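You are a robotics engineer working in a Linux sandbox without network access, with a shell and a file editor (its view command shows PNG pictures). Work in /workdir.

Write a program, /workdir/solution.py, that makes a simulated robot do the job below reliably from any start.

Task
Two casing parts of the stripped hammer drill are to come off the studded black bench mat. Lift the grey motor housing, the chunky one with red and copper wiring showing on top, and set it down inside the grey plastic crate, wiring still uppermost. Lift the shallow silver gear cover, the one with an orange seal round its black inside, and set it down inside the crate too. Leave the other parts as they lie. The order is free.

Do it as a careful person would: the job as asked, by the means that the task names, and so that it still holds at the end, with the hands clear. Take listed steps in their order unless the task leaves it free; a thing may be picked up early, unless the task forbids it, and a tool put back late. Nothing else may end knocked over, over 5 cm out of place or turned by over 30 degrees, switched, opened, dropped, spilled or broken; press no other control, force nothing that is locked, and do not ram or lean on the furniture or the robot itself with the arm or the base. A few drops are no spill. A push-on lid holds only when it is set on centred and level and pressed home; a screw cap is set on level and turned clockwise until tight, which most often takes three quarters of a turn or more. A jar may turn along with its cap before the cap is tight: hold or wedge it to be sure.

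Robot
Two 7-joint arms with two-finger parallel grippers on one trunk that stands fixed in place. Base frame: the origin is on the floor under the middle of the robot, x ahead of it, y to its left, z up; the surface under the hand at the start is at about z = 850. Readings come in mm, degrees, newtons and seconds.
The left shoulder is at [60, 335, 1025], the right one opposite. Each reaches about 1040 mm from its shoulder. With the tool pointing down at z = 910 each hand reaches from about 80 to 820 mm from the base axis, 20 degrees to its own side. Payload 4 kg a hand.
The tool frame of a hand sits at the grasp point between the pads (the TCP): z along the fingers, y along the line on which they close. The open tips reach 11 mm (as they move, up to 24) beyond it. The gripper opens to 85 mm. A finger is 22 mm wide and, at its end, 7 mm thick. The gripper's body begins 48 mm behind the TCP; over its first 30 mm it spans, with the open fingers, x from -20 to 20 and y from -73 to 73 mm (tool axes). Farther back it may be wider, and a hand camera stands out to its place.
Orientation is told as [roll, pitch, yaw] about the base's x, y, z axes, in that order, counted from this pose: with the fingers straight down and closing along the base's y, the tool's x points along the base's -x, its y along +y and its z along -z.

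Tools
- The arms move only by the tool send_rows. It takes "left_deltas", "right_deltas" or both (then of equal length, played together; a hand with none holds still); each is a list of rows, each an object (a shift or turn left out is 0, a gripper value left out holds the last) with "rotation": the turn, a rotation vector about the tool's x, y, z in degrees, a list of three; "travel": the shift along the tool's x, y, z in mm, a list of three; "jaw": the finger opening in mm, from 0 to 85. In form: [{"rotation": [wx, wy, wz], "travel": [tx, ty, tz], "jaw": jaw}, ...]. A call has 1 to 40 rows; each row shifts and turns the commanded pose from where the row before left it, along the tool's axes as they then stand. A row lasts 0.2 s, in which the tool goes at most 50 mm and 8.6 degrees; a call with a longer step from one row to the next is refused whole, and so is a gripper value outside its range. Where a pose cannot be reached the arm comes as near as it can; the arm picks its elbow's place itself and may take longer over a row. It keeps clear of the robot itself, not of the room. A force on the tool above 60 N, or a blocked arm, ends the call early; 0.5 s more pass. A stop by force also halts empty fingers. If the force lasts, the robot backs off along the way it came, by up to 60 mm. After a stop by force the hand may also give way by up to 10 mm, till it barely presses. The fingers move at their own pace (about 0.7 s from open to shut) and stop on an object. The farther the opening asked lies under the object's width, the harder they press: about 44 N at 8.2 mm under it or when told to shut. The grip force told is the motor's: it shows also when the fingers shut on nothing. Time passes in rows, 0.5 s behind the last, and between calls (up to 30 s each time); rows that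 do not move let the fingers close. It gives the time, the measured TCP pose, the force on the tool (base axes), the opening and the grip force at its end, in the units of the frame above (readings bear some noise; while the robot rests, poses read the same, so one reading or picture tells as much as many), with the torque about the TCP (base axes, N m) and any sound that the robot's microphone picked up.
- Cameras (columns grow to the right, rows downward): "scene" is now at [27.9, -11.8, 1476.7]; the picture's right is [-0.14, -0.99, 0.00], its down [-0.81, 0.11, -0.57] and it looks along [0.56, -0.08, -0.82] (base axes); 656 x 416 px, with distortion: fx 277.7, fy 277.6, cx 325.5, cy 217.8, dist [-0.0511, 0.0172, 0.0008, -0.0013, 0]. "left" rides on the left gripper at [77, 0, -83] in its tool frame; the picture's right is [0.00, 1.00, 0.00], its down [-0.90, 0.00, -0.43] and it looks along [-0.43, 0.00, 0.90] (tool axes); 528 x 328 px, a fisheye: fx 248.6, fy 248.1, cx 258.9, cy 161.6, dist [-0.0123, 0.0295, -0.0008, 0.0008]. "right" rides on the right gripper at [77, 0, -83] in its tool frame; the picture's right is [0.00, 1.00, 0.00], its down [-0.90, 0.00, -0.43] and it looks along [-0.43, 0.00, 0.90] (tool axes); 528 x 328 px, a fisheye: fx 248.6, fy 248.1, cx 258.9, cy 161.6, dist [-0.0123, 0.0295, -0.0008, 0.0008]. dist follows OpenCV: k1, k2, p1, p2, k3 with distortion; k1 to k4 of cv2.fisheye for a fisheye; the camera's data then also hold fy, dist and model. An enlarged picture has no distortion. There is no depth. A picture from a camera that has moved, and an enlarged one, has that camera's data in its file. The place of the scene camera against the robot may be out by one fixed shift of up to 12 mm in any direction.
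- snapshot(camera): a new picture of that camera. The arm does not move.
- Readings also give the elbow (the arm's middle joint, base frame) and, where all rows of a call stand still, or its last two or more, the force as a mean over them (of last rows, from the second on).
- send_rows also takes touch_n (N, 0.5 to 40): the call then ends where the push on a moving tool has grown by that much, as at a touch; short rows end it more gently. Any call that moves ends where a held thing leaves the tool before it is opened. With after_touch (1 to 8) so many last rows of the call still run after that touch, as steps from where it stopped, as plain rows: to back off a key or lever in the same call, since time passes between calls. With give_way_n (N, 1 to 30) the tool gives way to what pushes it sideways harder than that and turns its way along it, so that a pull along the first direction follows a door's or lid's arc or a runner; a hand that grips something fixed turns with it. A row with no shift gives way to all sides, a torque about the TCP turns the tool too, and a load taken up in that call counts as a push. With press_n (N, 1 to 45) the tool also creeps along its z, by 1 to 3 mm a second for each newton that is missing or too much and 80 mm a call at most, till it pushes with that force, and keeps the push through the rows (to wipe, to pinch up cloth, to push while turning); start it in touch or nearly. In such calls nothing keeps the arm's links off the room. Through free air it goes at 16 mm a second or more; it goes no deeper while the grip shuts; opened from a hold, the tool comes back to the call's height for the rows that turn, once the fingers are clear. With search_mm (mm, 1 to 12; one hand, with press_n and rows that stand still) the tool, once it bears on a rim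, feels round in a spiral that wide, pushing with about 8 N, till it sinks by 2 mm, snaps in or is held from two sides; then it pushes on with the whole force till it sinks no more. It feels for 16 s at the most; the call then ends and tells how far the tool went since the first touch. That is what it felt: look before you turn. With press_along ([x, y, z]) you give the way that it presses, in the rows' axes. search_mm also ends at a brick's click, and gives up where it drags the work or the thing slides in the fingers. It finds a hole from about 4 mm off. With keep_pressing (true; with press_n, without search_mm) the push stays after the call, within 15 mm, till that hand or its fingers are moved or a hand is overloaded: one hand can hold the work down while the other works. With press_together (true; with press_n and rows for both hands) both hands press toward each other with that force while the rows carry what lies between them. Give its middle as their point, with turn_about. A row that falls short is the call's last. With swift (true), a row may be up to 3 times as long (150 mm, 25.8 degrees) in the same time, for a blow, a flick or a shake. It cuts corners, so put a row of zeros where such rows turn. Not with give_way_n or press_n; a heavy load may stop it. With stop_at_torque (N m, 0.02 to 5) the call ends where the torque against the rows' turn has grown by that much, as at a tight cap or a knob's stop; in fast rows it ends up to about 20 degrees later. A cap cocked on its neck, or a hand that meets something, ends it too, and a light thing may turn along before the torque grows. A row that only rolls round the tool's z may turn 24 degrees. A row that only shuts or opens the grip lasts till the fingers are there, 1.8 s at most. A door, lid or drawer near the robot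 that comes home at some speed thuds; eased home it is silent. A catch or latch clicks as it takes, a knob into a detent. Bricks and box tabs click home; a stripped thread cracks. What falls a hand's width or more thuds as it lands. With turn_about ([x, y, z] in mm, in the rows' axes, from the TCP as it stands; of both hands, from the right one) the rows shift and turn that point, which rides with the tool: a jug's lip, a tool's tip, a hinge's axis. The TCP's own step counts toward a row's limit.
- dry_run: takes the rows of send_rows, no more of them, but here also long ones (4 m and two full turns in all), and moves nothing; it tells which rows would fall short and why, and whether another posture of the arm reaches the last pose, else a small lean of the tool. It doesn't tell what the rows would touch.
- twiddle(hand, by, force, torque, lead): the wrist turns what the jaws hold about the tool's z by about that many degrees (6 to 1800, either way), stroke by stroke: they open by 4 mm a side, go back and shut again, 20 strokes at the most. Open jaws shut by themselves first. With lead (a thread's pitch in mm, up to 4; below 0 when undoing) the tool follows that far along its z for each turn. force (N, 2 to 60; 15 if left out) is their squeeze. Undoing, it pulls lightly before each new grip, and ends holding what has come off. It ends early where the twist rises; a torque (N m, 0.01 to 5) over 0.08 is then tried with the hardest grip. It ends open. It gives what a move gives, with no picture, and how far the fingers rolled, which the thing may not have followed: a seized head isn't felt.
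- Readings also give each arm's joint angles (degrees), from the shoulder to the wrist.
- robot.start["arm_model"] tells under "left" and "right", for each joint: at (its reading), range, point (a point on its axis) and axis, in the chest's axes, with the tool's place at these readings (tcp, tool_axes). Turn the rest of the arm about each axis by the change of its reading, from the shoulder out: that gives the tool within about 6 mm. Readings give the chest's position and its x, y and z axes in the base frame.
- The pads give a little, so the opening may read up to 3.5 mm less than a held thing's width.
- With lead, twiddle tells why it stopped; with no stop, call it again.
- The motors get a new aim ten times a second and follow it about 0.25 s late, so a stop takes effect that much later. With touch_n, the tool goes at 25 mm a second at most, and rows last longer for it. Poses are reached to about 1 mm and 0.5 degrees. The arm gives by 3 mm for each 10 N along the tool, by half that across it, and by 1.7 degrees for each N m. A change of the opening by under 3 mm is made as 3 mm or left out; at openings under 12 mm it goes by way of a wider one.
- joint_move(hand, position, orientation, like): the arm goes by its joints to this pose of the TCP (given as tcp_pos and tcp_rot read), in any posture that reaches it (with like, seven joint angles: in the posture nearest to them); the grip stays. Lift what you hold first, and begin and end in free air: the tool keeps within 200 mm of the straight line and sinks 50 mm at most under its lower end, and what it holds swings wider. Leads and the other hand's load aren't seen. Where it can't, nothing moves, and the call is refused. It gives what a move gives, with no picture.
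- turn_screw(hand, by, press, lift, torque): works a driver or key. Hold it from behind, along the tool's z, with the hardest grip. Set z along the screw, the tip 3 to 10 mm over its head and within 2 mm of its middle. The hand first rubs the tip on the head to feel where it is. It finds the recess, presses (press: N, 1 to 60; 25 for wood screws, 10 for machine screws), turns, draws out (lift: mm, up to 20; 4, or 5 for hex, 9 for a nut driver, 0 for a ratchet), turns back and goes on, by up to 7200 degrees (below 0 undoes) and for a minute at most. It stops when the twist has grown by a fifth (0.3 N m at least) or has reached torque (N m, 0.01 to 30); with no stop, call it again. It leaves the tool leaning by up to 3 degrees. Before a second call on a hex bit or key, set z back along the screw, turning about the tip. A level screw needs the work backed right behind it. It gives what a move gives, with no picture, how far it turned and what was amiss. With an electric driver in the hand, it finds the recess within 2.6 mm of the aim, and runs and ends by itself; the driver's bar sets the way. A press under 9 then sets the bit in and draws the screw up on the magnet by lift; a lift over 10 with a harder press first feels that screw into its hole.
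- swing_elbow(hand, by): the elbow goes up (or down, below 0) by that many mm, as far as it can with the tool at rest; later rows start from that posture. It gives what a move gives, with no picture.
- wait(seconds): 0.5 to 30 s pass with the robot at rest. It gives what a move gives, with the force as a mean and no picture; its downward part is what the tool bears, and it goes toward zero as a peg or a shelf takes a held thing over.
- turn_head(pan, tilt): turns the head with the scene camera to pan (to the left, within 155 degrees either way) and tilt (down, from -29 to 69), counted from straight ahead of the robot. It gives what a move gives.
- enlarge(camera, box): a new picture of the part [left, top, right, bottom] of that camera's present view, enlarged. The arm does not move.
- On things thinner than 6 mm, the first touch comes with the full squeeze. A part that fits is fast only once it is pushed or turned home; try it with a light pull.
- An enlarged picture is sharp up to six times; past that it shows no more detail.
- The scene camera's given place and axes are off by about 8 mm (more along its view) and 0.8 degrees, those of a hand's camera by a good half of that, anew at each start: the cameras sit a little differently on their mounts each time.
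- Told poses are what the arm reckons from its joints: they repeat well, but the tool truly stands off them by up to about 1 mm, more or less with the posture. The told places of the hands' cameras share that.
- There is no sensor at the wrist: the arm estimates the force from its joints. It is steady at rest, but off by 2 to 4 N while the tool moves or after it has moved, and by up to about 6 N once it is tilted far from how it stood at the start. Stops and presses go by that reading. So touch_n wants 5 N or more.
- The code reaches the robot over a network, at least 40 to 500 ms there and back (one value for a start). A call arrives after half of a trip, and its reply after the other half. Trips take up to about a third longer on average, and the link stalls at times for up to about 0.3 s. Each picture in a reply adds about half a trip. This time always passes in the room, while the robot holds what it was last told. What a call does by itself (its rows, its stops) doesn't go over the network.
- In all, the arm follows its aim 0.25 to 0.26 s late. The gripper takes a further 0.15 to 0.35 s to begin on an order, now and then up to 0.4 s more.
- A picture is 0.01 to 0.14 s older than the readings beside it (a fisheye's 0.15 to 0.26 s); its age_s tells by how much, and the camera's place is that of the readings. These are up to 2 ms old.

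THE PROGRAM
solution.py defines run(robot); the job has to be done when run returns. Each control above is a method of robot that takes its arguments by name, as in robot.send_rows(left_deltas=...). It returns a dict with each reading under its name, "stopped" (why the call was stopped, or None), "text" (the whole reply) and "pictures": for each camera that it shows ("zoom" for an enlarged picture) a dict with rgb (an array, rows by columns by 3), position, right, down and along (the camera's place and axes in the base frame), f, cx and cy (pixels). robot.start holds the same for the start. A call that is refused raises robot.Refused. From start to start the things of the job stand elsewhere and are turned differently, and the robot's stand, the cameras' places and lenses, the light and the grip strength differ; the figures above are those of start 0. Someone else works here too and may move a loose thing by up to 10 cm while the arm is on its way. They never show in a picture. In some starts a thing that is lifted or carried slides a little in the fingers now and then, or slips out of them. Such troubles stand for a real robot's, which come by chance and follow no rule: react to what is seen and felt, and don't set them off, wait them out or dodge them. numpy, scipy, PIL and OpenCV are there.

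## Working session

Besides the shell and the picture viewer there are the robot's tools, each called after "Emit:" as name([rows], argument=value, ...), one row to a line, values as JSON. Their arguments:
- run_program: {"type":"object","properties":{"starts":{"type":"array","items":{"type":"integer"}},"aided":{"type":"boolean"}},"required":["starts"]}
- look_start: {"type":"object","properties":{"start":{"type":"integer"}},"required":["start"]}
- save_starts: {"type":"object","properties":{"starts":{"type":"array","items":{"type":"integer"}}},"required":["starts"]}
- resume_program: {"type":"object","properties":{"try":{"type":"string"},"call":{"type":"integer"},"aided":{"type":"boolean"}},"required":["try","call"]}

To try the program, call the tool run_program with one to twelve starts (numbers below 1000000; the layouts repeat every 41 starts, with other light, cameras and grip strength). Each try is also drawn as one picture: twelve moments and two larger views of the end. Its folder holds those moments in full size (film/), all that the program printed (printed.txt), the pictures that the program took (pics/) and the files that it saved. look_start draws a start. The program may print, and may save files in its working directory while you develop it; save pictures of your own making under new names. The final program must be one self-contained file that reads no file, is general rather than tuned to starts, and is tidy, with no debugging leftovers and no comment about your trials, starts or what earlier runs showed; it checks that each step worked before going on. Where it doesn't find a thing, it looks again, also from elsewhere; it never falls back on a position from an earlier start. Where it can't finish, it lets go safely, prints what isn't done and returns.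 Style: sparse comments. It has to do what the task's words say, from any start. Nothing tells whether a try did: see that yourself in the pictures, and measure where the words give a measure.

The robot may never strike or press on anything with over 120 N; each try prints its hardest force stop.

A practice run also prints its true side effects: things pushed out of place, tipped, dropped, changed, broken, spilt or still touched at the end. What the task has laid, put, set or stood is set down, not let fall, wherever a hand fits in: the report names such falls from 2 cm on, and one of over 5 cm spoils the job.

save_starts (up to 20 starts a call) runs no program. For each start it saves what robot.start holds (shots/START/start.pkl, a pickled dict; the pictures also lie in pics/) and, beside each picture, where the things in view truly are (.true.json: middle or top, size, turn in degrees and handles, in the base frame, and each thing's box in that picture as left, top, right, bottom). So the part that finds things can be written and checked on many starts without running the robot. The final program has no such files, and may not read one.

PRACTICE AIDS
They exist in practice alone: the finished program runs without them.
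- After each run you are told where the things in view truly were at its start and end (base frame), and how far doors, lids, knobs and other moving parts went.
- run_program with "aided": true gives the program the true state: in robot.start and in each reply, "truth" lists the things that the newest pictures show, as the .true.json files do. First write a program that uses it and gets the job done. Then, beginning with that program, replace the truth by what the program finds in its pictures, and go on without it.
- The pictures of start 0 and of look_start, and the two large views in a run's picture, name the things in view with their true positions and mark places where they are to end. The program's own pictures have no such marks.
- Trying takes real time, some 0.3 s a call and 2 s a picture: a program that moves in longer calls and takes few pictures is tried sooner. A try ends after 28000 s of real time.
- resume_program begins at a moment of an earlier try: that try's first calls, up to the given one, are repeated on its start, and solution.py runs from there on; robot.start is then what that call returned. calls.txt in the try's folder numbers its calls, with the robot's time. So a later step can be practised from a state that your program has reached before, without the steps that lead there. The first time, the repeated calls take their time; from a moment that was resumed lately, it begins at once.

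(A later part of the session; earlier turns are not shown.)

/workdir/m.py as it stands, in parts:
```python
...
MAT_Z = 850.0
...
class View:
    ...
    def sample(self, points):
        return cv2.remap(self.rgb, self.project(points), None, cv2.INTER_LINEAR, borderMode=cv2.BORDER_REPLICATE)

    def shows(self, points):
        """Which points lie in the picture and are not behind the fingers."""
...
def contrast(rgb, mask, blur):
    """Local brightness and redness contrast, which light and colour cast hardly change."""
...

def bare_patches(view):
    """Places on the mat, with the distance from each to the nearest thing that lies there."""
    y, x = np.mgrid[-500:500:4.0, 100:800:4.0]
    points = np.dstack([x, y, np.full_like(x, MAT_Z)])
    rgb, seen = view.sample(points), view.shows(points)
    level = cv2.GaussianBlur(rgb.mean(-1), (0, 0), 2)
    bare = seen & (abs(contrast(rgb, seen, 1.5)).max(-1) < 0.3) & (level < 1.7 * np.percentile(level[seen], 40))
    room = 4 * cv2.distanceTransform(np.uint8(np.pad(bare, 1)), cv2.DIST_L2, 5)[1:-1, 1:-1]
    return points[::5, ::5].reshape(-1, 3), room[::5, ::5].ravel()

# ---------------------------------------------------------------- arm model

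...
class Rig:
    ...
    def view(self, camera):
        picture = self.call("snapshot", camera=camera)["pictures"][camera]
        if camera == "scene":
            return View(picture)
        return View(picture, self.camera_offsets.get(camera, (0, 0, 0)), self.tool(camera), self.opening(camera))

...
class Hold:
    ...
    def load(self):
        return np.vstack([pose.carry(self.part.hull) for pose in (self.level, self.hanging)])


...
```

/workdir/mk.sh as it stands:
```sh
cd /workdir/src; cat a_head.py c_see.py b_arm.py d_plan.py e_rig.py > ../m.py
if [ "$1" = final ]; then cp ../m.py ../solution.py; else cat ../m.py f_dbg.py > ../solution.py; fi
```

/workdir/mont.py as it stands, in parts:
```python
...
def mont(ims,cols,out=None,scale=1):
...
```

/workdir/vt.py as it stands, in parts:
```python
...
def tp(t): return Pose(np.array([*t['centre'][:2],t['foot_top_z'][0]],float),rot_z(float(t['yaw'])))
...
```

```bash
cd /workdir; cat src/e_rig.py
```

```text
# ---------------------------------------------------------------- moving

class Rig:
    """The robot's controls, in terms of poses."""

    def __init__(self, robot):
        self.robot = robot
        self.now = dict(robot.start)
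        self.arms = {hand: Arm(robot.start, hand) for hand in OUTWARD}
        self.camera_offsets = {}

    def call(self, control, **arguments):
        try:
            reply = getattr(self.robot, control)(**arguments)
        except self.robot.Refused as why:
            raise Trouble(f"{control} was refused: {why}") from None
        self.now.update(reply)
        return reply

    def tool(self, hand):
        axes = Rotation.from_euler("xyz", self.now[f"{hand}_tcp_rot"], degrees=True).as_matrix()
        return Pose(np.array(self.now[f"{hand}_tcp_pos"]), axes @ FINGERS_DOWN)

    def joints(self, hand):
        return np.array(self.now[f"{hand}_joint angles"])

    def opening(self, hand):
        return self.now[f"{hand}_grip_width"]

    def view(self, camera):
        picture = self.call("snapshot", camera=camera)["pictures"][camera]
        if camera == "scene":
            return View(picture)
        return View(picture, self.camera_offsets.get(camera, (0, 0, 0)), self.tool(camera), self.opening(camera))

    def try_line(self, hand, *goals, step=20.0, **options):
        """Straight moves through the goals; gives the reason of an early stop, or None."""
        rows, at = [], self.tool(hand)
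        for goal in goals:
            shift = goal.pos - at.pos
            turn = Rotation.from_matrix(at.axes.T @ goal.axes).as_rotvec(degrees=True)
            count = int(max(np.linalg.norm(shift) / step, np.linalg.norm(turn) / 6)) + 1
            for i in range(count):
                axes = at.axes @ rot_vec(turn * i / count)
                rows.append({"travel": (shift @ axes / count).tolist(), "rotation": (turn / count).tolist()})
            at = goal
        for i in range(0, len(rows), 40):
            stopped = self.call("send_rows", **{f"{hand}_deltas": rows[i:i + 40]}, **options)["stopped"]
            if stopped:
                return stopped
        return None

    def line(self, hand, *goals, step=20.0):
        stopped = self.try_line(hand, *goals, step=step)
        if stopped:
            raise Trouble(stopped)

    def jaws(self, hand, opening):
        self.call("send_rows", **{f"{hand}_deltas": [{"jaw": float(opening)}]})

    def swing(self, hand, joints):
        tool = self.arms[hand].forward(joints)[2]
        angles = Rotation.from_matrix(tool.axes @ FINGERS_DOWN).as_euler("xyz", degrees=True)
        stopped = self.call("joint_move", hand=hand, position=tool.pos.tolist(),
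                            orientation=angles.tolist(), like=joints.tolist())["stopped"]
        if stopped:
            raise Trouble(stopped)

    def stance(self, hand, outward, radius, height, tilt):
        """A tool pose given round the shoulder."""
        azimuth = float(outward * OUTWARD[hand])
        return Pose(self.arms[hand].shoulder + rot_z(azimuth) @ [radius, 0, height], leaning(azimuth, tilt))


# ---------------------------------------------------------------- the job

PARKED, READY = (62, 480, 190, 15.0), (-15, 450, 200, 15.0)
LOOKOUTS = [(-15, 620, 95, 50.0), (-35, 600, 95, 45.0), (-45, 430, 170, 20.0), (0, 560, 120, 45.0)]
SLIDE_LIMIT = 7.0


class Hold:
    """A part in the hand: as it was gripped (level), and as it hangs now."""

    def __init__(self, part, grip, level):
        self.part, self.grip, self.level, self.hanging = part, grip, level, level

    @property
    def load(self):
        return np.vstack([pose.carry(self.part.hull) for pose in (self.level, self.hanging)])


class Job:
    def __init__(self, robot):
        self.rig = Rig(robot)
        self.hand = self.hold = self.crate = self.crate_from_head = self.patches = None
        self.last_seen, self.in_crate = {}, {}
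        self.dice = np.random.default_rng(0)

    # ---- getting about

    def use(self, hand):
        """Park the arm in use and bring this one, if any, round to the front."""
        rig = self.rig
        if hand == self.hand:
            return
        if self.hand:
            self.travel(rig.stance(self.hand, *READY))
            rig.swing(self.hand, rig.arms[self.hand].inverse(rig.stance(self.hand, *PARKED)))
        self.hand = hand
        if hand:
            rig.swing(hand, rig.arms[hand].inverse(rig.stance(hand, *READY)))

    def travel(self, goal, swivel=None):
        rig, arm = self.rig, self.rig.arms[self.hand]
        if swivel is None:
            swivel = arm.best_posture([goal], self.crate)[0]
        for joints in plan_route(arm, rig.joints(self.hand), goal, swivel, self.crate,
                                 rig.opening(self.hand), self.hold):
            rig.swing(self.hand, joints)

    def withdraw(self):
        """Raise the empty hand clear of the part, the clutter and the crate's walls."""
        rig, arm = self.rig, self.rig.arms[self.hand]
        tool = rig.tool(self.hand)
        inside = (abs(self.crate.local(tool.pos)[:2]) < CRATE_OUTER).all()
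        height = MAT_Z + CRATE_HEIGHT + 50 if inside else max(CLUTTER_Z + 25, min(tool.pos[2] + 30, CLUTTER_Z + 70))
        if tool.pos[2] < height:
            clear = within_reach(arm, tool.shifted(28 * UP), 2)
            rig.line(self.hand, clear, within_reach(arm, tool.shifted(max(height - tool.pos[2], 40) * UP), 20))

    # ---- looking

    def survey(self):
        rig = self.rig
        for hand, arm in rig.arms.items():
            rig.line(hand, rig.tool(hand).shifted(max(1200 - rig.tool(hand).pos[2], 1) * UP), step=40)
            rig.swing(hand, arm.inverse(rig.stance(hand, *PARKED)))
        for pan, tilt in ((-8, 52), (-30, 56), (20, 56), (-15, 62)):
            rig.call("turn_head", pan=pan, tilt=tilt)
            view = rig.view("scene")
            self.crate_from_head = recognise(CRATE_MODEL, view, np.array([500, 0, MAT_Z]), 560)
            if self.crate_from_head is None:
                continue
            self.patches = bare_patches(view)
            self.crate = on_mat(self.crate_from_head)
            seen = recognise(CRATE_MODEL, self.view_crate(), self.crate.pos, 130)
            if seen is not None:
                self.crate = on_mat(seen)
                return
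            self.use(None)
        raise Trouble("the crate was not found")

    def view_crate(self):
        self.use("left" if self.crate.pos[1] > 0 else "right")
        azimuth = bearing(self.crate.pos - self.rig.arms[self.hand].shoulder)
        self.travel(Pose(self.crate.pos + rot_z(azimuth) @ [20, 0, 370], leaning(azimuth, 20.0)))
        return self.rig.view(self.hand)

    def crate_has_moved(self):
        """Look at the crate again, and follow it if it has been moved."""
        view, before = self.rig.view("scene"), self.crate_from_head
        kept, now = refine(CRATE_MODEL, view, before, RESTING)
        if kept < 0.6:
            match, pose = max((refine(CRATE_MODEL, view, guess, RESTING)
                               for guess in search(CRATE_MODEL, view, before.pos, 130)), key=lambda fit: fit[0])
            if match > kept + 0.1:
                kept, now = match, pose
        now = Pose(now.pos, rot_z(before.yaw + wrap(2 * (now.yaw - before.yaw)) / 2))
        if kept < 0.4 or apart(before, now, 200) < 10:
            return False
        self.crate, self.crate_from_head = on_mat(now.then(before.inverse()).then(self.crate)), now
        return True

    def see(self, part, expected):
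        """The part's resting pose near the expected one, by the hand's camera as it stands, or None."""
        pose = recognise(part.model, self.rig.view(self.hand), expected.pos, 140, expected)
        if pose is not None:
            self.last_seen[part.name] = self.resting(pose)
        return pose

    def lies_in_crate(self, pose):
        return (abs(self.crate.local(pose.pos)[:2]) < CRATE_INNER).all()

    def resting(self, pose):
        return on_mat(pose).shifted(CRATE_FLOOR * self.lies_in_crate(pose) * UP)

    def find(self, part, side):
        """Where the part stands: look where it was last seen, then all over the bench and in the crate."""
        if part.name in self.last_seen and self.see(part, self.last_seen[part.name]) is not None:
            return self.last_seen[part.name]
        hands = sorted(OUTWARD, key=lambda hand: hand != side)
        for hand, lookout in [(hand, lookout) for hand in hands for lookout in LOOKOUTS] + [(None, None)]:
            if hand:
                self.use(hand)
                self.travel(self.rig.stance(hand, *lookout))
            view = self.rig.view(hand) if hand else self.view_crate()
            ahead = view.eye.pos + view.eye.axes[:, 2] * (MAT_Z - view.eye.pos[2]) / view.eye.axes[2, 2]
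            pose = recognise(part.model, view, ahead, 330)
            if pose is not None:
                self.last_seen[part.name] = self.resting(pose)
                return self.last_seen[part.name]
        raise Lost(f"the {part.name} is nowhere to be seen upright")

    def calibrate(self, part):
        """Find the hand camera's true place from three looks at the part with the wrist rolled."""
        rig, hover = self.rig, self.rig.tool(self.hand)
        rows, sums = [], []
        for roll in (-45.0, 45.0, 0.0):
            rig.line(self.hand, Pose(hover.pos, hover.axes @ rot_z(roll)))
            view, expected = rig.view(self.hand), self.last_seen[part.name]
            pose = recognise(part.model, view, expected.pos, 140, expected)
            if pose is not None:
                self.last_seen[part.name] = self.resting(pose)
                rows.append(np.hstack([-view.eye.axes, np.eye(3)[:, :2]]))
                sums.append(pose.pos - MAT_Z * UP)
        if len(rows) == 3:
            rows, sums = np.vstack(rows), np.concatenate(sums)
            solved = np.linalg.lstsq(rows, sums, rcond=None)[0]
            if abs(rows @ solved - sums).max() < 2:
                rig.camera_offsets[self.hand] = solved[:3]

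    # ---- taking a part

    def spot_in_crate(self, arm, hold):
        rests = crate_places(self.crate)
        outlines = rests.then(hold.level.inverse()).carry(hold.load)
        others = [pose.carry(hull) for name, (pose, hull) in self.in_crate.items() if name != hold.part.name]
        room = crate_room(self.crate, outlines, others[0] if others else None)
        return plan_spot(arm, hold, rests, room, MAT_Z + CRATE_HEIGHT + 35, self.crate)

    def spot_on_mat(self, arm, hold):
        """A bare place near the crate where either hand can take the part from above."""
        places, room = self.patches
        room = np.minimum(room, wall_distance(self.crate, places) - 25) - 100
        usable = (room > 2) & (places[:, 0] > 290) & (abs(places[:, 1]) < 300) & ~np.array(
            [self.lies_in_crate(Pose(place, None)) for place in places])
        yaws = np.arange(0.0, 360, 10)
        rests = Pose(np.repeat(places[usable], len(yaws), 0), rot_z(np.tile(yaws, usable.sum())))
        liking = -0.03 * np.linalg.norm(rests.pos - self.crate.pos, axis=1)
        return plan_spot(arm, hold, rests, np.repeat(room[usable], len(yaws)), CLUTTER_Z + 10, self.crate, liking)

    def choose_pick(self, part, pose, hands, doubt):
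        """The pick that is easiest to make and then to bring into the crate; doubt lets chance vary it."""
        rated = []
        for hand in hands:
            picks = plan_picks(self.rig.arms[hand], part, pose, self.crate)
            picks.sort(key=lambda pick: doubt * self.dice.random() - pick.score)
            for pick in picks[:1]:
                grip = pick.grip._replace(skew=0)
                hold = Hold(part, grip, grip_pose(grip, pick.tilt, grip.width, grip.floor).inverse())
                room = self.spot_in_crate(pick.arm, hold).margin if len(hands) > 1 else 0
                rated.append((pick.score + np.clip(room, 0, 25) + 5 * (hand == self.hand)
                              + doubt * self.dice.random(), pick))
        if not rated:
            raise Trouble(f"the {part.name} is out of reach")
        return max(rated, key=lambda r: r[0])[1]

    def approach(self, part, doubt):
        """Bring the open fingers right over the grip, following the part if it is moved meanwhile."""
        rig, hands = self.rig, list(OUTWARD)
        for _ in range(5):
            pose = self.last_seen[part.name]
            pick = self.choose_pick(part, pose, hands, doubt)
            grip, hand = pick.grip, pick.arm.name
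            over = grip_pose(grip, pick.tilt, grip.opening, grip.floor + 28)
            self.use(hand)
            self.travel(backed_off(pose.then(over), 85), pick.swivel)
            rig.jaws(hand, grip.opening)
            if hand not in rig.camera_offsets:
                self.calibrate(part)
            for close in (False, True, True):
                if self.see(part, self.last_seen[part.name]) is None:
                    break
                before, pose = pose, self.last_seen[part.name]
                if hand not in rig.camera_offsets or apart(before, pose, 70) > (8 if close else 25):
                    break
                if close and apart(pose.then(over), rig.tool(hand), 30) < 2.5:
                    return pick, pose
                rig.line(hand, pose.then(over), step=12)
            self.withdraw()
            self.find(part, hand)
        raise Trouble(f"the hand could not be brought over the {part.name}")

    def grasp(self, part, pick, pose):
        """Feel down to the depth of the grip and shut the fingers there."""
        rig, hand, grip = self.rig, self.hand, pick.grip

        def at(opening, height):
            return pose.then(grip_pose(grip, pick.tilt, opening, height))

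        rig.line(hand, at(grip.opening, grip.floor + 22))
        for _ in range(2):
            rig.try_line(hand, at(grip.opening, grip.floor - 14), step=2, touch_n=6)
            depth = pose.inverse().then(rig.tool(hand)).carry(finger_corner(grip.opening)[None])[0, 2]
            if depth < grip.floor + 3.5:
                break
        if abs(depth - grip.floor) > 4.5:
            raise Trouble(f"the fingers did not seat on the {part.name}")
        rig.line(hand, at(grip.width, depth + (1.5 if grip.skew else -3)))
        rig.jaws(hand, 0)

    def check_hold(self):
        """See how the part hangs now; gives how far it has sunk in the fingers."""
        rig, hold = self.rig, self.hold
        view = rig.view(self.hand)
        match, pose = refine(hold.part.model, view, view.tool.then(hold.hanging), HELD)
        hanging = view.tool.inverse().then(pose)
        if match > hold.part.model.least_match and apart(hanging, hold.level, 0) < 45:
            hold.hanging = hanging
        if not self.holds():
            raise Trouble(f"the {hold.part.name} slipped out of the fingers")
        return (view.tool.then(hold.level).pos - view.tool.then(hold.hanging).pos)[2]

    def holds(self):
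        return self.hold is not None and self.rig.opening(self.hand) > 0.6 * self.hold.grip.width

    def take(self, part, doubt):
        """Grip the part, after turning it on the spot if need be, and lift it a little; gives the pick."""
        rig = self.rig
        for _ in range(4):
            pick, pose = self.approach(part, doubt)
            grip = pick.grip
            self.grasp(part, pick, pose)
            if not grip.skew:
                break
            pivot = Pose(np.array([*grip.middle, 0]), np.eye(3))
            turn = pivot.then(Pose(np.zeros(3), rot_z(float(grip.skew)))).then(pivot.inverse())
            self.last_seen[part.name] = pose.then(turn)
            rig.jaws(self.hand, grip.width + 12)
            self.withdraw()
            self.find(part, self.hand)
        else:
            raise Trouble(f"the {part.name} would not turn")
        if abs(rig.opening(self.hand) - grip.width) > 3 or self.see(part, pose) is None:
            raise Trouble(f"the fingers did not shut well on the {part.name}")
        tool = rig.tool(self.hand)
        self.hold = Hold(part, grip, tool.inverse().then(self.last_seen[part.name]))
        rig.line(self.hand, within_reach(pick.arm, tool.shifted(45 * UP), 2), step=8)
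        rig.call("wait", seconds=0.5)
        return pick

    # ---- putting it down

    def set_down(self, tool):
        """Lower the part till the surface bears it, and let go."""
        rig, hand, hold = self.rig, self.hand, self.hold
        for _ in range(2):
            rig.try_line(hand, tool.shifted(40 * UP), tool.shifted(-20 * UP), step=4, touch_n=hold.part.weight + 5)
            if not self.holds() or rig.tool(hand).pos[2] < tool.pos[2] + 20:
                break
            rig.line(hand, rig.tool(hand).shifted(10 * UP))
        else:
            rig.line(hand, raised(rig.tool(hand), hold.load, MAT_Z + CRATE_HEIGHT + 35))
            raise Trouble(f"something is in the way of the {hold.part.name}")
        self.last_seen[hold.part.name] = self.resting(rig.tool(hand).then(hold.level))
        rig.jaws(hand, hold.grip.opening)
        self.hold = None
        self.withdraw()

    def deliver(self, pick):
        """Carry the held part into the crate, or to a bare place for a better grip."""
        rig, hand, hold, arm = self.rig, self.hand, self.hold, pick.arm
        home = self.last_seen[hold.part.name].then(hold.level.inverse())
        sag = self.check_hold()
        beside_crate = wall_distance(self.crate, home.pos) < 200
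        height = MAT_Z + CRATE_HEIGHT + 20 if beside_crate else CLUTTER_Z + 10
        rig.line(hand, within_reach(arm, raised(rig.tool(hand), hold.load, height), 15))
        if self.check_hold() - sag > SLIDE_LIMIT:
            return self.set_down(home)
        spot = self.spot_in_crate(arm, hold)
        stretched = hold.part.weight > 5 and pick.tilt > 24
        if stretched or spot.margin < 14:
            halfway = self.spot_on_mat(arm, hold)
            if halfway.margin > 4 and np.linalg.norm(halfway.tool.pos - home.pos) > 150:
                self.travel(halfway.above, halfway.swivel)
                self.check_hold()
                return self.set_down(halfway.tool)
        for _ in range(3):
            if spot.margin < 4:
                raise Trouble(f"there is no room for the {hold.part.name} in the crate")
            self.travel(spot.above, spot.swivel)
            self.check_hold()
            if not self.crate_has_moved():
                break
            spot = self.spot_in_crate(arm, hold)
        return self.set_down(spot.tool)

    def let_go(self):
        """After trouble: put back what is still held, and get the hand clear."""
        rig, hand, hold = self.rig, self.hand, self.hold
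        if self.holds():
            home = self.last_seen[hold.part.name].then(hold.level.inverse())
            try:
                if np.linalg.norm((rig.tool(hand).pos - home.pos)[:2]) > 80:
                    self.travel(within_reach(rig.arms[hand], raised(home, hold.load, CLUTTER_Z + 10), 15))
                return self.set_down(home)
            except Trouble:
                rig.try_line(hand, raised(rig.tool(hand), hold.load, MAT_Z - 30), step=4,
                             touch_n=hold.part.weight + 5)
        self.hold = None
        if hand:
            rig.jaws(hand, min(max(rig.opening(hand) + 10, 22), 85))
            self.withdraw()

    def move_to_crate(self, part, side):
        failures = 0
        for _ in range(12):
            try:
                pose = self.find(part, side)
                if self.lies_in_crate(pose):
                    self.in_crate[part.name] = self.crate.inverse().then(pose), part.hull
                    return
                self.deliver(self.take(part, 4 * max(failures - 1, 0)))
            except Trouble as why:
                print(f"{part.name}: {why}")
                failures += 1
                self.let_go()

    def check_crate(self, parts):
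        """The parts that are not seen standing in the crate."""
        view = self.view_crate()
        floor = self.crate.pos + CRATE_FLOOR * UP
        poses = [recognise(part.model, view, floor, 200, self.last_seen.get(part.name)) for part in parts]
        return [part for part, pose in zip(parts, poses) if pose is None or not self.lies_in_crate(pose)]


def run(robot):
    job = Job(robot)
    undone = [COVER, HOUSING]
    try:
        job.survey()
        for _ in range(2):
            for part in undone:
                try:
                    job.move_to_crate(part, "right" if part is COVER else "left")
                except Lost as why:
                    print(why)
            undone = job.check_crate([COVER, HOUSING])
            if not undone:
                break
        job.use(None)
    except Trouble as why:
        print(why)
    for part in undone:
        print(f"Not done: the {part.name} was not seen standing in the crate.")
    if not undone:
        print("The gear cover and the motor housing stand in the crate.")
```

```bash
cd /workdir; cat src/f_dbg.py; cat t7.py; cat vt.py; cat t4.py
```

```text
import pickle as _pk
TRUTH={};PICS=[];LOG=open('log.txt','w');_N=('motor housing','gear cover','finished-work crate')
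def _r(v,k=1): return np.round(np.asarray(v,float),k).tolist()
def _log(*a): print(*a,file=LOG,flush=True)
def _tp(n):
    t=TRUTH.get(n)
    return t and Pose(np.array([*t['centre'][:2],t['foot_top_z'][0]],float),rot_z(float(t['yaw'])))
_call=Rig.call
def _c(rig,control,**a):
    try: r=_call(rig,control,**a)
    except Trouble as e: _log('REFUSED',control,a.get('position'),a.get('like'),e);raise
    for t in r.get('truth') or []: TRUTH[t['name']]=t
    h=a.get('hand') or ('left' if 'left_deltas' in a else 'right' if 'right_deltas' in a else None);n=rig.now
    snd=[l for l in r['text'].split('\n') if 'sound' in l or 'heard' in l]
    if h: _log(n['time_s'],control,h,n[h+'_tcp_pos'],n[h+'_tcp_rot'],'F',n[h+'_force'],'w',n[h+'_grip_width'],n[h+'_grip_force'],'q',np.round(n[h+'_joint angles']).astype(int).tolist(),(r['stopped'] or '')[:90],snd or '')
    for c,p in (r.get('pictures') or {}).items():
        if control=='snapshot':
            _log(n['time_s'],'pic',len(PICS),c,[(k[:5],TRUTH[k]['centre'],TRUTH[k]['yaw'],TRUTH[k]['tilt']) for k in _N if k in TRUTH])
            PICS.append((c,c,p,{k:v for k,v in n.items() if k not in('pictures','truth','text','arm_model')},{k:TRUTH.get(k) for k in _N},dict(rig.camera_offsets)))
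    return r
Rig.call=_c
_refine=refine;_FITS=[]
def refine(model,view,pose,free):
    m,p=_refine(model,view,pose,free);_FITS.append(round(m,2))
    if len(free)==6: _log('   held',round(m,2),_r(p.pos),'tilt',_r(p.tilt))
    if len(free)==3: _log('   rest',round(m,2),_r(p.pos),_r(p.yaw))
    return m,p
_rec=recognise
def recognise(model,view,centre,half,expected=None):
    _FITS.clear();p=_rec(model,view,centre,half,expected)
    n={id(COVER_MODEL):_N[1],id(HOUSING_MODEL):_N[0],id(CRATE_MODEL):_N[2]}[id(model)];t=_tp(n)
    _log('   saw',n[:5],_FITS,p and (_r(p.pos),_r(p.yaw)),p and t and ('err',_r(p.pos-t.pos),_r(wrap(p.yaw-t.yaw))))
    return p
def _wrap(name,show):
    f=getattr(Job,name)
    def g(self,*a):
        r=f(self,*a);_log('  ',name,show(self,r));return r
    setattr(Job,name,g)
_wrap('choose_pick',lambda j,p:(p.arm.name,p.grip.along,'skew',p.grip.skew,'tilt',float(p.tilt),'sw',float(p.swivel),_r(p.score)))
for _n in('spot_in_crate','spot_on_mat'): _wrap(_n,lambda j,s:(s.tool and _r(s.tool.pos,0),s.tool and _r(bearing(s.tool.axes[:,2]),0),float(s.swivel),_r(s.margin)))
_wrap('check_hold',lambda j,r:_r(r));_wrap('crate_has_moved',lambda j,r:r);_wrap('calibrate',lambda j,r:{k:_r(v) for k,v in j.rig.camera_offsets.items()})
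_run=run
def run(robot):
    for t in robot.start.get('truth') or []: TRUTH[t['name']]=t
    try: _run(robot)
    finally: _pk.dump(PICS,open('pics.pkl','wb'))
from vt import *
ims=[]
for s in (24,45,47,8,2,13):
    P=pickle.load(open(f'runs/024_start{s}/pics.pkl','rb'));T={k:tp(v) for k,v in P[0][4].items()}
    v=view(P[0]);t=time.time();C=T['finished-work crate']
    F=[refine(CRATE_MODEL,v,p,LEVEL) for p in search(CRATE_MODEL,v,np.array([500,0,850.]),560)]
    print(s,[(round(m,2),(p.pos-C.pos).round().astype(int).tolist()) for m,p in F],round(time.time()-t,1))
    pl,room=bare_patches(v);k=np.argmax(room*(pl[:,0]>290));print('  best patch',pl[k],room[k],(room>110).sum())
    y, x = np.mgrid[-500:500:4.0, 100:800:4.0];pts=np.dstack([x,y,x*0+850]);rgb=v.sample(pts);seen=v.shows(pts)
    c=abs(contrast(rgb,seen,1.5)).max(-1);a=np.uint8(rgb)[...,::-1].copy();b=a.copy();b[c>.3]=(0,0,255)
    R=cv2.resize(room.reshape(50,35),(175,250));b[R>110]=(0,200,0)
    ims+=[np.hstack([a[::-1,::-1].transpose(1,0,2),b[::-1,::-1].transpose(1,0,2)])]
mont.mont(ims,2,'v/a.png',1.8)
from m import *
import pickle,glob,time,mont
def tp(t): return Pose(np.array([*t['centre'][:2],t['foot_top_z'][0]],float),rot_z(float(t['yaw'])))
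def toolof(n,h): return Pose(np.array(n[h+'_tcp_pos']),Rotation.from_euler('xyz',n[h+'_tcp_rot'],degrees=True).as_matrix()@FINGERS_DOWN)
def view(rec,mount=(0,0,0)):
    c,cam,p,n,T=rec
    if cam in('left','right'): return View(p,mount,toolof(n,cam),n[cam+'_grip_width'])
    return View(p,mount)
def show(model,v,pose,k=2):
    m=model.visible(pose.local(v.eye.pos))&v.shows(pose.carry(model.points))
    a=v.sample(pose.carry(model.points))*(0.35+0.65*m[...,None])
    return cv2.resize(np.uint8(a.clip(0,255))[::-1,:,::-1],None,fx=k,fy=k,interpolation=cv2.INTER_CUBIC)
def tpl(model,k=2): return cv2.resize(np.uint8(model.colour)[::-1,:,::-1],None,fx=k,fy=k,interpolation=cv2.INTER_CUBIC)
MOD={'gear cover':COVER_MODEL,'motor housing':HOUSING_MODEL}
MOD['finished-work crate']=CRATE_MODEL
from m import *
import json,pickle,glob
def load(s):
    st=pickle.load(open(f'shots/{s}/start.pkl','rb'));T={}
    for f in glob.glob(f'shots/{s}/pics/*.true.json'):
        j=json.load(open(f))
        for t in (j if isinstance(j,list) else j['things']): T[t['name']]=t
    return st,T
def pose(t): return Pose(np.array([*t['centre'][:2],t['foot_top_z'][0]],float),rot_z(float(t['yaw'])))
if __name__=='__main__':
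  for s in range(40):
    if s==20: continue
    st,T=load(s)
    if 'motor housing' not in T or 'finished-work crate' not in T: print(s,'-');continue
    arms=[Arm(st,h) for h in OUTWARD];p=pose(T['motor housing']);cr=pose(T['finished-work crate'])
    try:
        pk,sp=choose_pick(arms,HOUSING,p,cr,None)
        print(s,p.pos,pk.arm.name,pk.tilt,pk.swivel,round(pk.score,1),round(float(pk.arm.shoulder_torque(pk.arm.inverse(pk.tool,pk.swivel),10.5)),1),len(sp.margin),sp.margin[0].round(1))
    except Trouble as e: print(s,p.pos,e)
```

```bash
cd /workdir; python - <<'E'
import re
s=open('src/c_see.py').read()
old=s[s.index('def bare_patches'):]
new='''def bare_patches(view):
    """Places on the mat, with the distance from each to the nearest thing that lies there."""
    y, x = np.mgrid[-500:500:4.0, 100:800:4.0]
    points = np.dstack([x, y, np.full_like(x, MAT_Z)])
    rgb, seen = view.sample(points), view.shows(points)
    level = cv2.GaussianBlur(rgb.mean(-1), (0, 0), 2)
    bare = seen & (abs(contrast(rgb, seen, 1.5)).max(-1) < BARE) & (level < 1.7 * np.percentile(level[seen], 40))
    room = 4 * cv2.distanceTransform(np.uint8(np.pad(bare, 1)), cv2.DIST_L2, 5)[1:-1, 1:-1]
    return points[::5, ::5].reshape(-1, 3), room[::5, ::5].ravel()
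BARE=0.45
'''
open('src/c_see.py','w').write(s.replace(old,new))
E
sh mk.sh; cat > t7.py <<'E'
from vt import *
import m as M
ims=[]
for s in (24,45,47,8,2,13):
    P=pickle.load(open(f'runs/024_start{s}/pics.pkl','rb'));T={k:tp(v) for k,v in P[0][4].items()}
    v=view(P[0]);t=time.time();C=T['finished-work crate']
    for b in (.3,.35,.4,.5,.6,.45):
        M.BARE=b
        pl,room=bare_patches(v);k=np.argmax(room*(pl[:,0]>290));print(s,b,'  best patch',pl[k],room[k],(room>110).sum())
    y, x = np.mgrid[-500:500:4.0, 100:800:4.0];pts=np.dstack([x,y,x*0+850]);rgb=v.sample(pts);seen=v.shows(pts)
    c=abs(contrast(rgb,seen,1.5)).max(-1);a=np.uint8(rgb)[...,::-1].copy();bb=a.copy();bb[c>b]=(0,0,255)
    level = cv2.GaussianBlur(rgb.mean(-1), (0, 0), 2);bb[level>1.7 * np.percentile(level[seen], 40)]=(255,0,0)
    R=cv2.resize(room.reshape(50,35),(175,250));bb[R>102]=(0,200,0)
    ims+=[np.hstack([a[::-1,::-1].transpose(1,0,2),bb[::-1,::-1].transpose(1,0,2)])]
mont.mont(ims,2,'v/a.png',1.8)
E
python t7.py
```

```text
24 0.3   best patch [420. 320. 850.] 119.08839 9
24 0.35   best patch [420. 240. 850.] 136.7876 21
24 0.4   best patch [420. 220. 850.] 142.3628 33
24 0.5   best patch [440. -60. 850.] 174.3628 124
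24 0.6   best patch [440. -60. 850.] 183.02637 156
24 0.45   best patch [440. -80. 850.] 157.45117 99
45 0.3   best patch [360. 240. 850.] 117.51318 6
45 0.35   best patch [360. 240. 850.] 139.02637 14
45 0.4   best patch [360. 220. 850.] 143.02637 34
45 0.5   best patch [360. 180. 850.] 160.66357 107
45 0.6   best patch [360.  20. 850.] 168.0 126
45 0.45   best patch [380. -20. 850.] 156.7876 90
47 0.3   best patch [360. 220. 850.] 130.3628 8
47 0.35   best patch [360. 220. 850.] 133.5752 17
47 0.4   best patch [380. 220. 850.] 147.06357 22
47 0.5   best patch [380. 180. 850.] 163.81396 76
47 0.6   best patch [380. 140. 850.] 174.17677 96
47 0.45   best patch [380. 180. 850.] 159.87598 66
8 0.3   best patch [400. 300. 850.] 124.0 10
8 0.35   best patch [400. 300. 850.] 127.93799 14
8 0.4   best patch [420. 280. 850.] 146.28838 21
8 0.5   best patch [420.  80. 850.] 156.0 82
8 0.6   best patch [420. 200. 850.] 174.17677 96
8 0.45   best patch [420. 280. 850.] 148.70078 36
2 0.3   best patch [360. 280. 850.] 83.999985 0
2 0.35   best patch [380. 260. 850.] 107.15039 0
2 0.4   best patch [300. -20. 850.] 131.15039 22
2 0.5   best patch [340.  20. 850.] 172.0 107
2 0.6   best patch [340.  60. 850.] 175.81396 124
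2 0.45   best patch [320.   0. 850.] 147.83878 51
13 0.3   best patch [420. 340. 850.] 131.08838 17
13 0.35   best patch [420. 200. 850.] 141.45117 38
13 0.4   best patch [420. 160. 850.] 144.0 44
13 0.5   best patch [440. 120. 850.] 152.66357 75
13 0.6   best patch [420. 100. 850.] 172.0 119
13 0.45   best patch [440. 120. 850.] 150.23877 63
```

View /workdir/v/a.png

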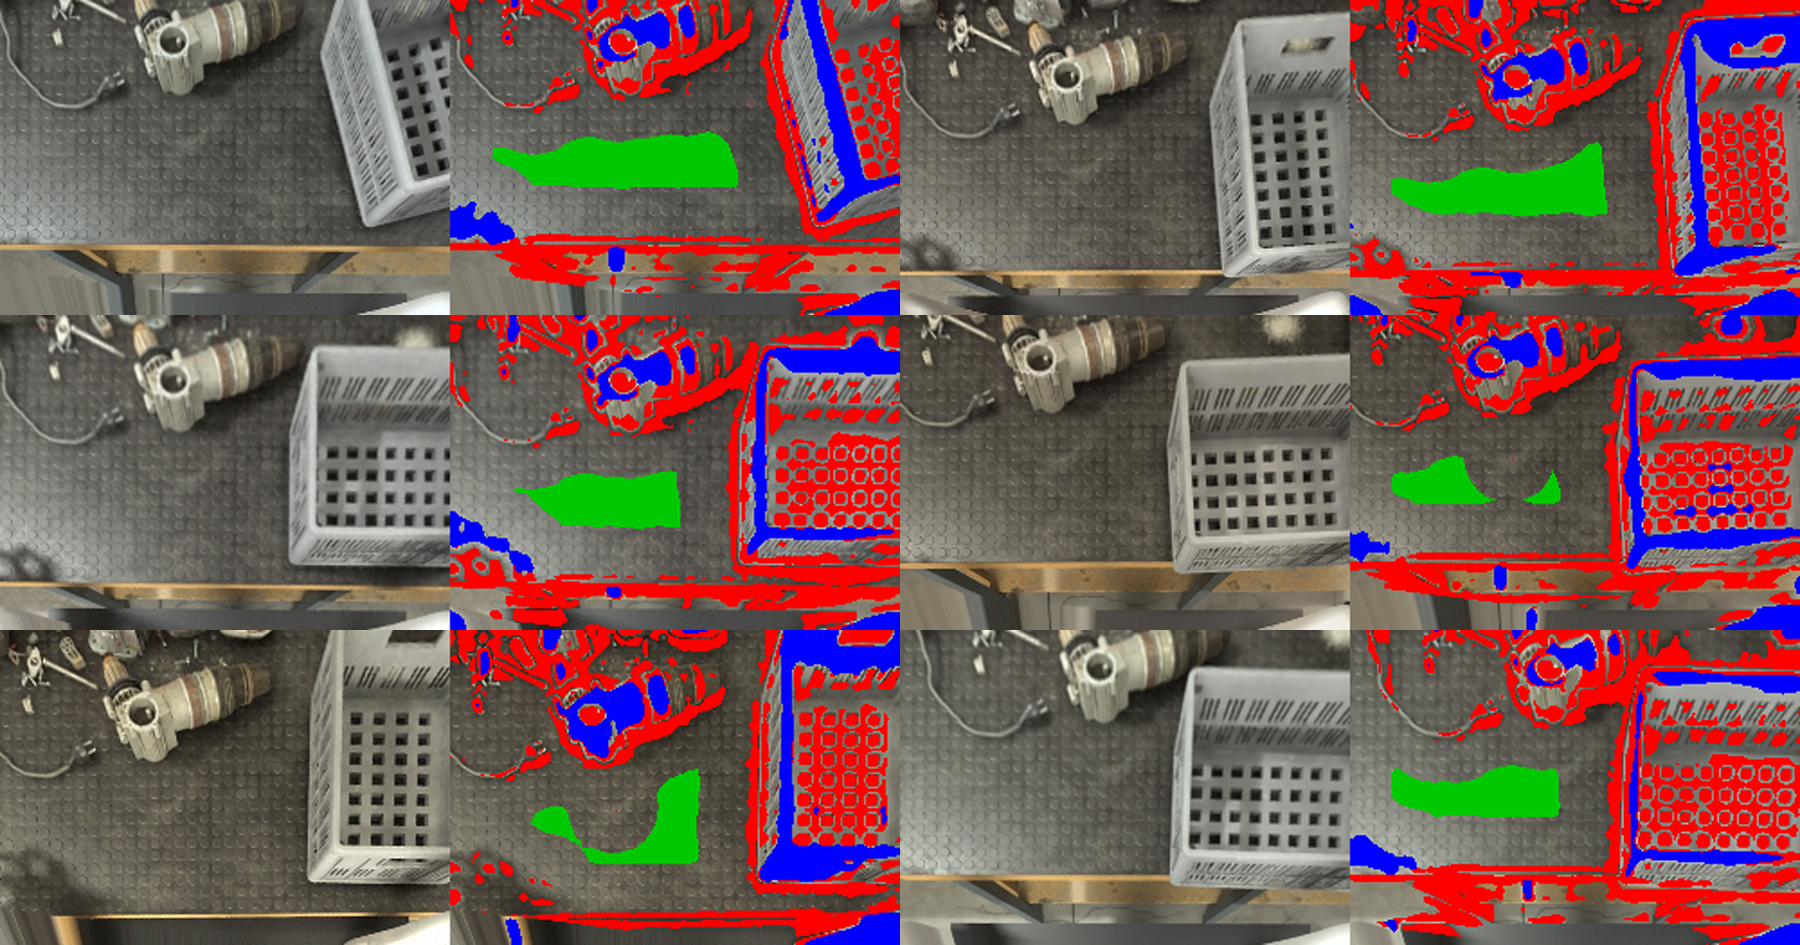

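```bash
cd /workdir; python - <<'E'
s=open('src/c_see.py').read()
old=s[s.index('def bare_patches'):]
new='''def bare_patches(view):
    """Places on the mat, with the distance from each to the nearest thing that lies there."""
    y, x = np.mgrid[-500:500:4.0, 100:800:4.0]
    points = np.dstack([x, y, np.full_like(x, MAT_Z)])
    rgb, seen = view.sample(points), view.shows(points)
    level = cv2.GaussianBlur(rgb.mean(-1), (0, 0), 2)
    busy = ~seen | (abs(contrast(rgb, seen, 1.5)).max(-1) > 0.43) | (level > 1.8 * np.percentile(level[seen], 40))
    _, blobs, stats, _ = cv2.connectedComponentsWithStats(np.uint8(busy))
    bare = ~busy | (stats[blobs, cv2.CC_STAT_AREA] < 7)
    room = 4 * cv2.distanceTransform(np.uint8(np.pad(bare, 1)), cv2.DIST_L2, 5)[1:-1, 1:-1]
    return points[::5, ::5].reshape(-1, 3), room[::5, ::5].ravel()
'''
open('src/c_see.py','w').write(s.replace(old,new))
E
sh mk.sh; cat > t7.py <<'E'
from vt import *
for s in (24,45,47,8,2,13):
    P=pickle.load(open(f'runs/024_start{s}/pics.pkl','rb'))
    v=view(P[0]);pl,room=bare_patches(v);k=np.argmax(room*(pl[:,0]>290));print(s,'  best patch',pl[k],room[k],(room>110).sum())
E
python t7.py
```

```text
24   best patch [440. -80. 850.] 157.45117 101
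45   best patch [380. -20. 850.] 156.7876 84
47   best patch [380. 180. 850.] 159.87598 75
8   best patch [420.  80. 850.] 152.0 79
2   best patch [340.  40. 850.] 172.0 93
13   best patch [440. 120. 850.] 149.45117 67
```

Emit:
run_program(starts=[0,3], aided=true)

```text
start 0: the program crashed; ended at 138 s after 60 calls; force stops 0; side effects: none; picture: runs/025_start0/film.png
truly, at the start (base frame, mm): motor housing middle [822.0, 186.0, 894.0], turned -90.0 degrees; parts crate top [390.0, -330.0, 862.0], turned -90.0 degrees; gear cover middle [849.0, -136.0, 865.0], turned -120.0 degrees; finished-work crate middle [390.0, -330.0, 935.0], turned -90.0 degrees; hammer cord middle [580.0, 426.0, 862.0]; small digital scale tare button middle [389.0, 635.0, 759.0], slid to -0.0 (shut 0.0, open 2.0); cord clamp middle [654.0, 380.0, 853.0], turned -90.0 degrees; small digital scale middle [475.0, 690.0, 749.0], turned -90.0 degrees; hammer plug middle [537.0, 265.0, 866.0], turned -60.0 degrees; oval bearing flange middle [739.0, 359.0, 856.0], turned -90.0 degrees; wired suppressor middle [765.0, 395.0, 857.0], turned -90.0 degrees; hammer rear handle middle [828.0, 484.0, 879.0], turned -90.0 degrees; long hex bolt middle [718.0, 283.0, 856.0], turned -116.0 degrees; hammer trigger middle [843.0, 443.0, 883.0], slid to -0.0 (shut 0.0, open 5.0); rubber grommet middle [794.0, 364.0, 857.0], turned -62.0 degrees; hammer gear case middle [620.0, 6.0, 894.0], turned -67.0 degrees
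truly, at the end (base frame, mm): motor housing middle [822.0, 186.0, 894.0], turned -90.0 degrees; parts crate top [390.0, -330.0, 862.0], turned -90.0 degrees; gear cover middle [370.0, -427.0, 877.0], turned -174.0 degrees; finished-work crate middle [390.0, -330.0, 935.0], turned -90.0 degrees; face gear middle [405.0, -660.0, 857.0], turned -90.0 degrees; press ram middle [690.0, -620.0, 1042.0], slid to 0.0 (shut 0.0, open 32.0); ball bearing started in its seat middle [525.0, -700.0, 872.0], slid to 0.0 (shut 0.0, open 6.0); motor end shield middle [525.0, -700.0, 860.0], turned -90.0 degrees
truly, parts that move: small digital scale tare button slides from 0 (shut) to 2 (open) mm: -0 at the start, -0 to -0 on the way, -0 at the end; hammer trigger slides from 0 (shut) to 5 (open) mm: -0 at the start, -0 to -0 on the way, -0 at the end; crank gear in the case turns from 0 (shut) to 360 (open) degrees: -0 at the start, -0 to -0 on the way, -0 at the end; ball bearing started in its seat slides from 0 (shut) to 6 (open) mm: 0 at the start, 0 to 0 on the way, 0 at the end; fuse test key slides from 0 (shut) to 2 (open) mm: -0 at the start, -0 to -0 on the way, -0 at the end; press ram slides from 0 (shut) to 32 (open) mm: 0 at the start, 0 to 0 on the way, 0 at the end; hammer armature turns from 0 (shut) to 360 (open) degrees: -0 at the start, -0 to -0 on the way, -0 at the end; bit case lid turns from 0 (shut) to 170 (open) degrees: -0 at the start, -0 to -0 on the way, -0 at the end
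gear cover: stopped (right hand): the held thing left the tool; the commanded pose is now the measured one
Traceback (most recent call last):
  File "solution.py", line 1105, in run
    try: _run(robot)
         ~~~~^^^^^^^
  File "solution.py", line 1046, in run
    job.move_to_crate(part, "right" if part is COVER else "left")
    ~~~~~~~~~~~~~~~~~^^^^^^^^^^^^^^^^^^^^^^^^^^^^^^^^^^^^^^^^^^^^
  File "solution.py", line 1020, in move_to_crate
    pose = self.find(part, side)
  File "solution.py", line 800, in find
    if part.name in self.last_seen and self.see(part, self.last_seen[part.name]) is not None:
                                       ~~~~~~~~^^^^^^^^^^^^^^^^^^^^^^^^^^^^^^^^^
  File "solution.py", line 787, in see
    pose = recognise(part.model, self.rig.view(self.hand), expected.pos, 140, expected)
  File "solution.py", line 1090, in recognise
    _FITS.clear();p=_rec(model,view,centre,half,expected)
                    ~~~~^^^^^^^^^^^^^^^^^^^^^^^^^^^^^^^^^
  File "solution.py", line 322, in recognise
    match, pose = best(search(model, view, centre, half) + [pose] * (match > 0))
                                                           ~~~~~~~^~~~~~~~~~~~~
TypeError: can't multiply sequence by non-int of type 'numpy.bool'

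start 3: the program ran to its end; ended at 324 s after 122 calls; force stops 0; side effects: none; picture: runs/025_start3/film.png
truly, at the start (base frame, mm): motor housing middle [772.0, 186.0, 894.0], turned -90.0 degrees; parts crate top [340.0, -330.0, 862.0], turned -90.0 degrees; gear cover middle [790.0, -147.0, 865.0], turned 29.0 degrees; hammer cord middle [530.0, 426.0, 862.0]; finished-work crate middle [340.0, -330.0, 935.0], turned -90.0 degrees; press ram middle [640.0, -620.0, 1042.0], slid to 0.0 (shut 0.0, open 32.0); cord clamp middle [604.0, 381.0, 853.0], turned -90.0 degrees; 27 mm case screw middle [652.0, 345.0, 854.0], turned 81.0 degrees; wired suppressor middle [715.0, 395.0, 857.0], turned -90.0 degrees; hammer plug middle [487.0, 266.0, 866.0], turned -60.0 degrees; oval bearing flange middle [689.0, 359.0, 856.0], turned -90.0 degrees; small digital scale tare button middle [339.0, 635.0, 759.0], slid to -0.0 (shut 0.0, open 2.0); small digital scale middle [425.0, 690.0, 749.0], turned -90.0 degrees; hammer rear handle middle [778.0, 484.0, 879.0], turned -90.0 degrees; face gear middle [355.0, -660.0, 857.0], turned -90.0 degrees; hammer trigger middle [793.0, 443.0, 883.0], slid to -0.0 (shut 0.0, open 5.0)
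truly, at the end (base frame, mm): motor housing middle [354.0, -257.0, 906.0], turned -92.0 degrees; gear cover middle [325.0, -425.0, 877.0], turned 179.0 degrees; scorched armature middle [270.0, -850.0, 871.0], turned -90.0 degrees; new armature middle [345.0, -850.0, 871.0], turned -90.0 degrees; face gear middle [355.0, -660.0, 857.0], turned -90.0 degrees; grease brush middle [195.0, -870.0, 858.0], turned -90.0 degrees; ball bearing started in its seat middle [475.0, -700.0, 872.0], slid to 0.0 (shut 0.0, open 6.0); motor end shield middle [475.0, -700.0, 860.0], turned -90.0 degrees; fuse test key middle [471.0, -906.0, 880.0], slid to -0.0 (shut 0.0, open 2.0); press ram middle [640.0, -620.0, 1042.0], slid to 0.0 (shut 0.0, open 32.0); press lever middle [707.0, -670.0, 1176.0], turned to -0.0 degrees (shut 0.0, open 140.0)
truly, parts that move: press ram slides from 0 (shut) to 32 (open) mm: 0 at the start, 0 to 0 on the way, 0 at the end; small digital scale tare button slides from 0 (shut) to 2 (open) mm: -0 at the start, -0 to -0 on the way, -0 at the end; hammer trigger slides from 0 (shut) to 5 (open) mm: -0 at the start, -0 to -0 on the way, -0 at the end; ball bearing started in its seat slides from 0 (shut) to 6 (open) mm: 0 at the start, 0 to 0 on the way, 0 at the end; fuse test key slides from 0 (shut) to 2 (open) mm: -0 at the start, -0 to -0 on the way, -0 at the end; press lever turns from 0 (shut) to 140 (open) degrees: -0 at the start, -0 to -0 on the way, -0 at the end; crank gear in the case turns from 0 (shut) to 360 (open) degrees: -0 at the start, -0 to -0 on the way, -0 at the end; bit case lid turns from 0 (shut) to 170 (open) degrees: -0 at the start, -0 to -0 on the way, -0 at the end
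motor housing: stopped in row 6 (right hand): the held thing left the tool; the commanded pose is now the measured one
The gear cover and the motor housing stand in the crate.
```

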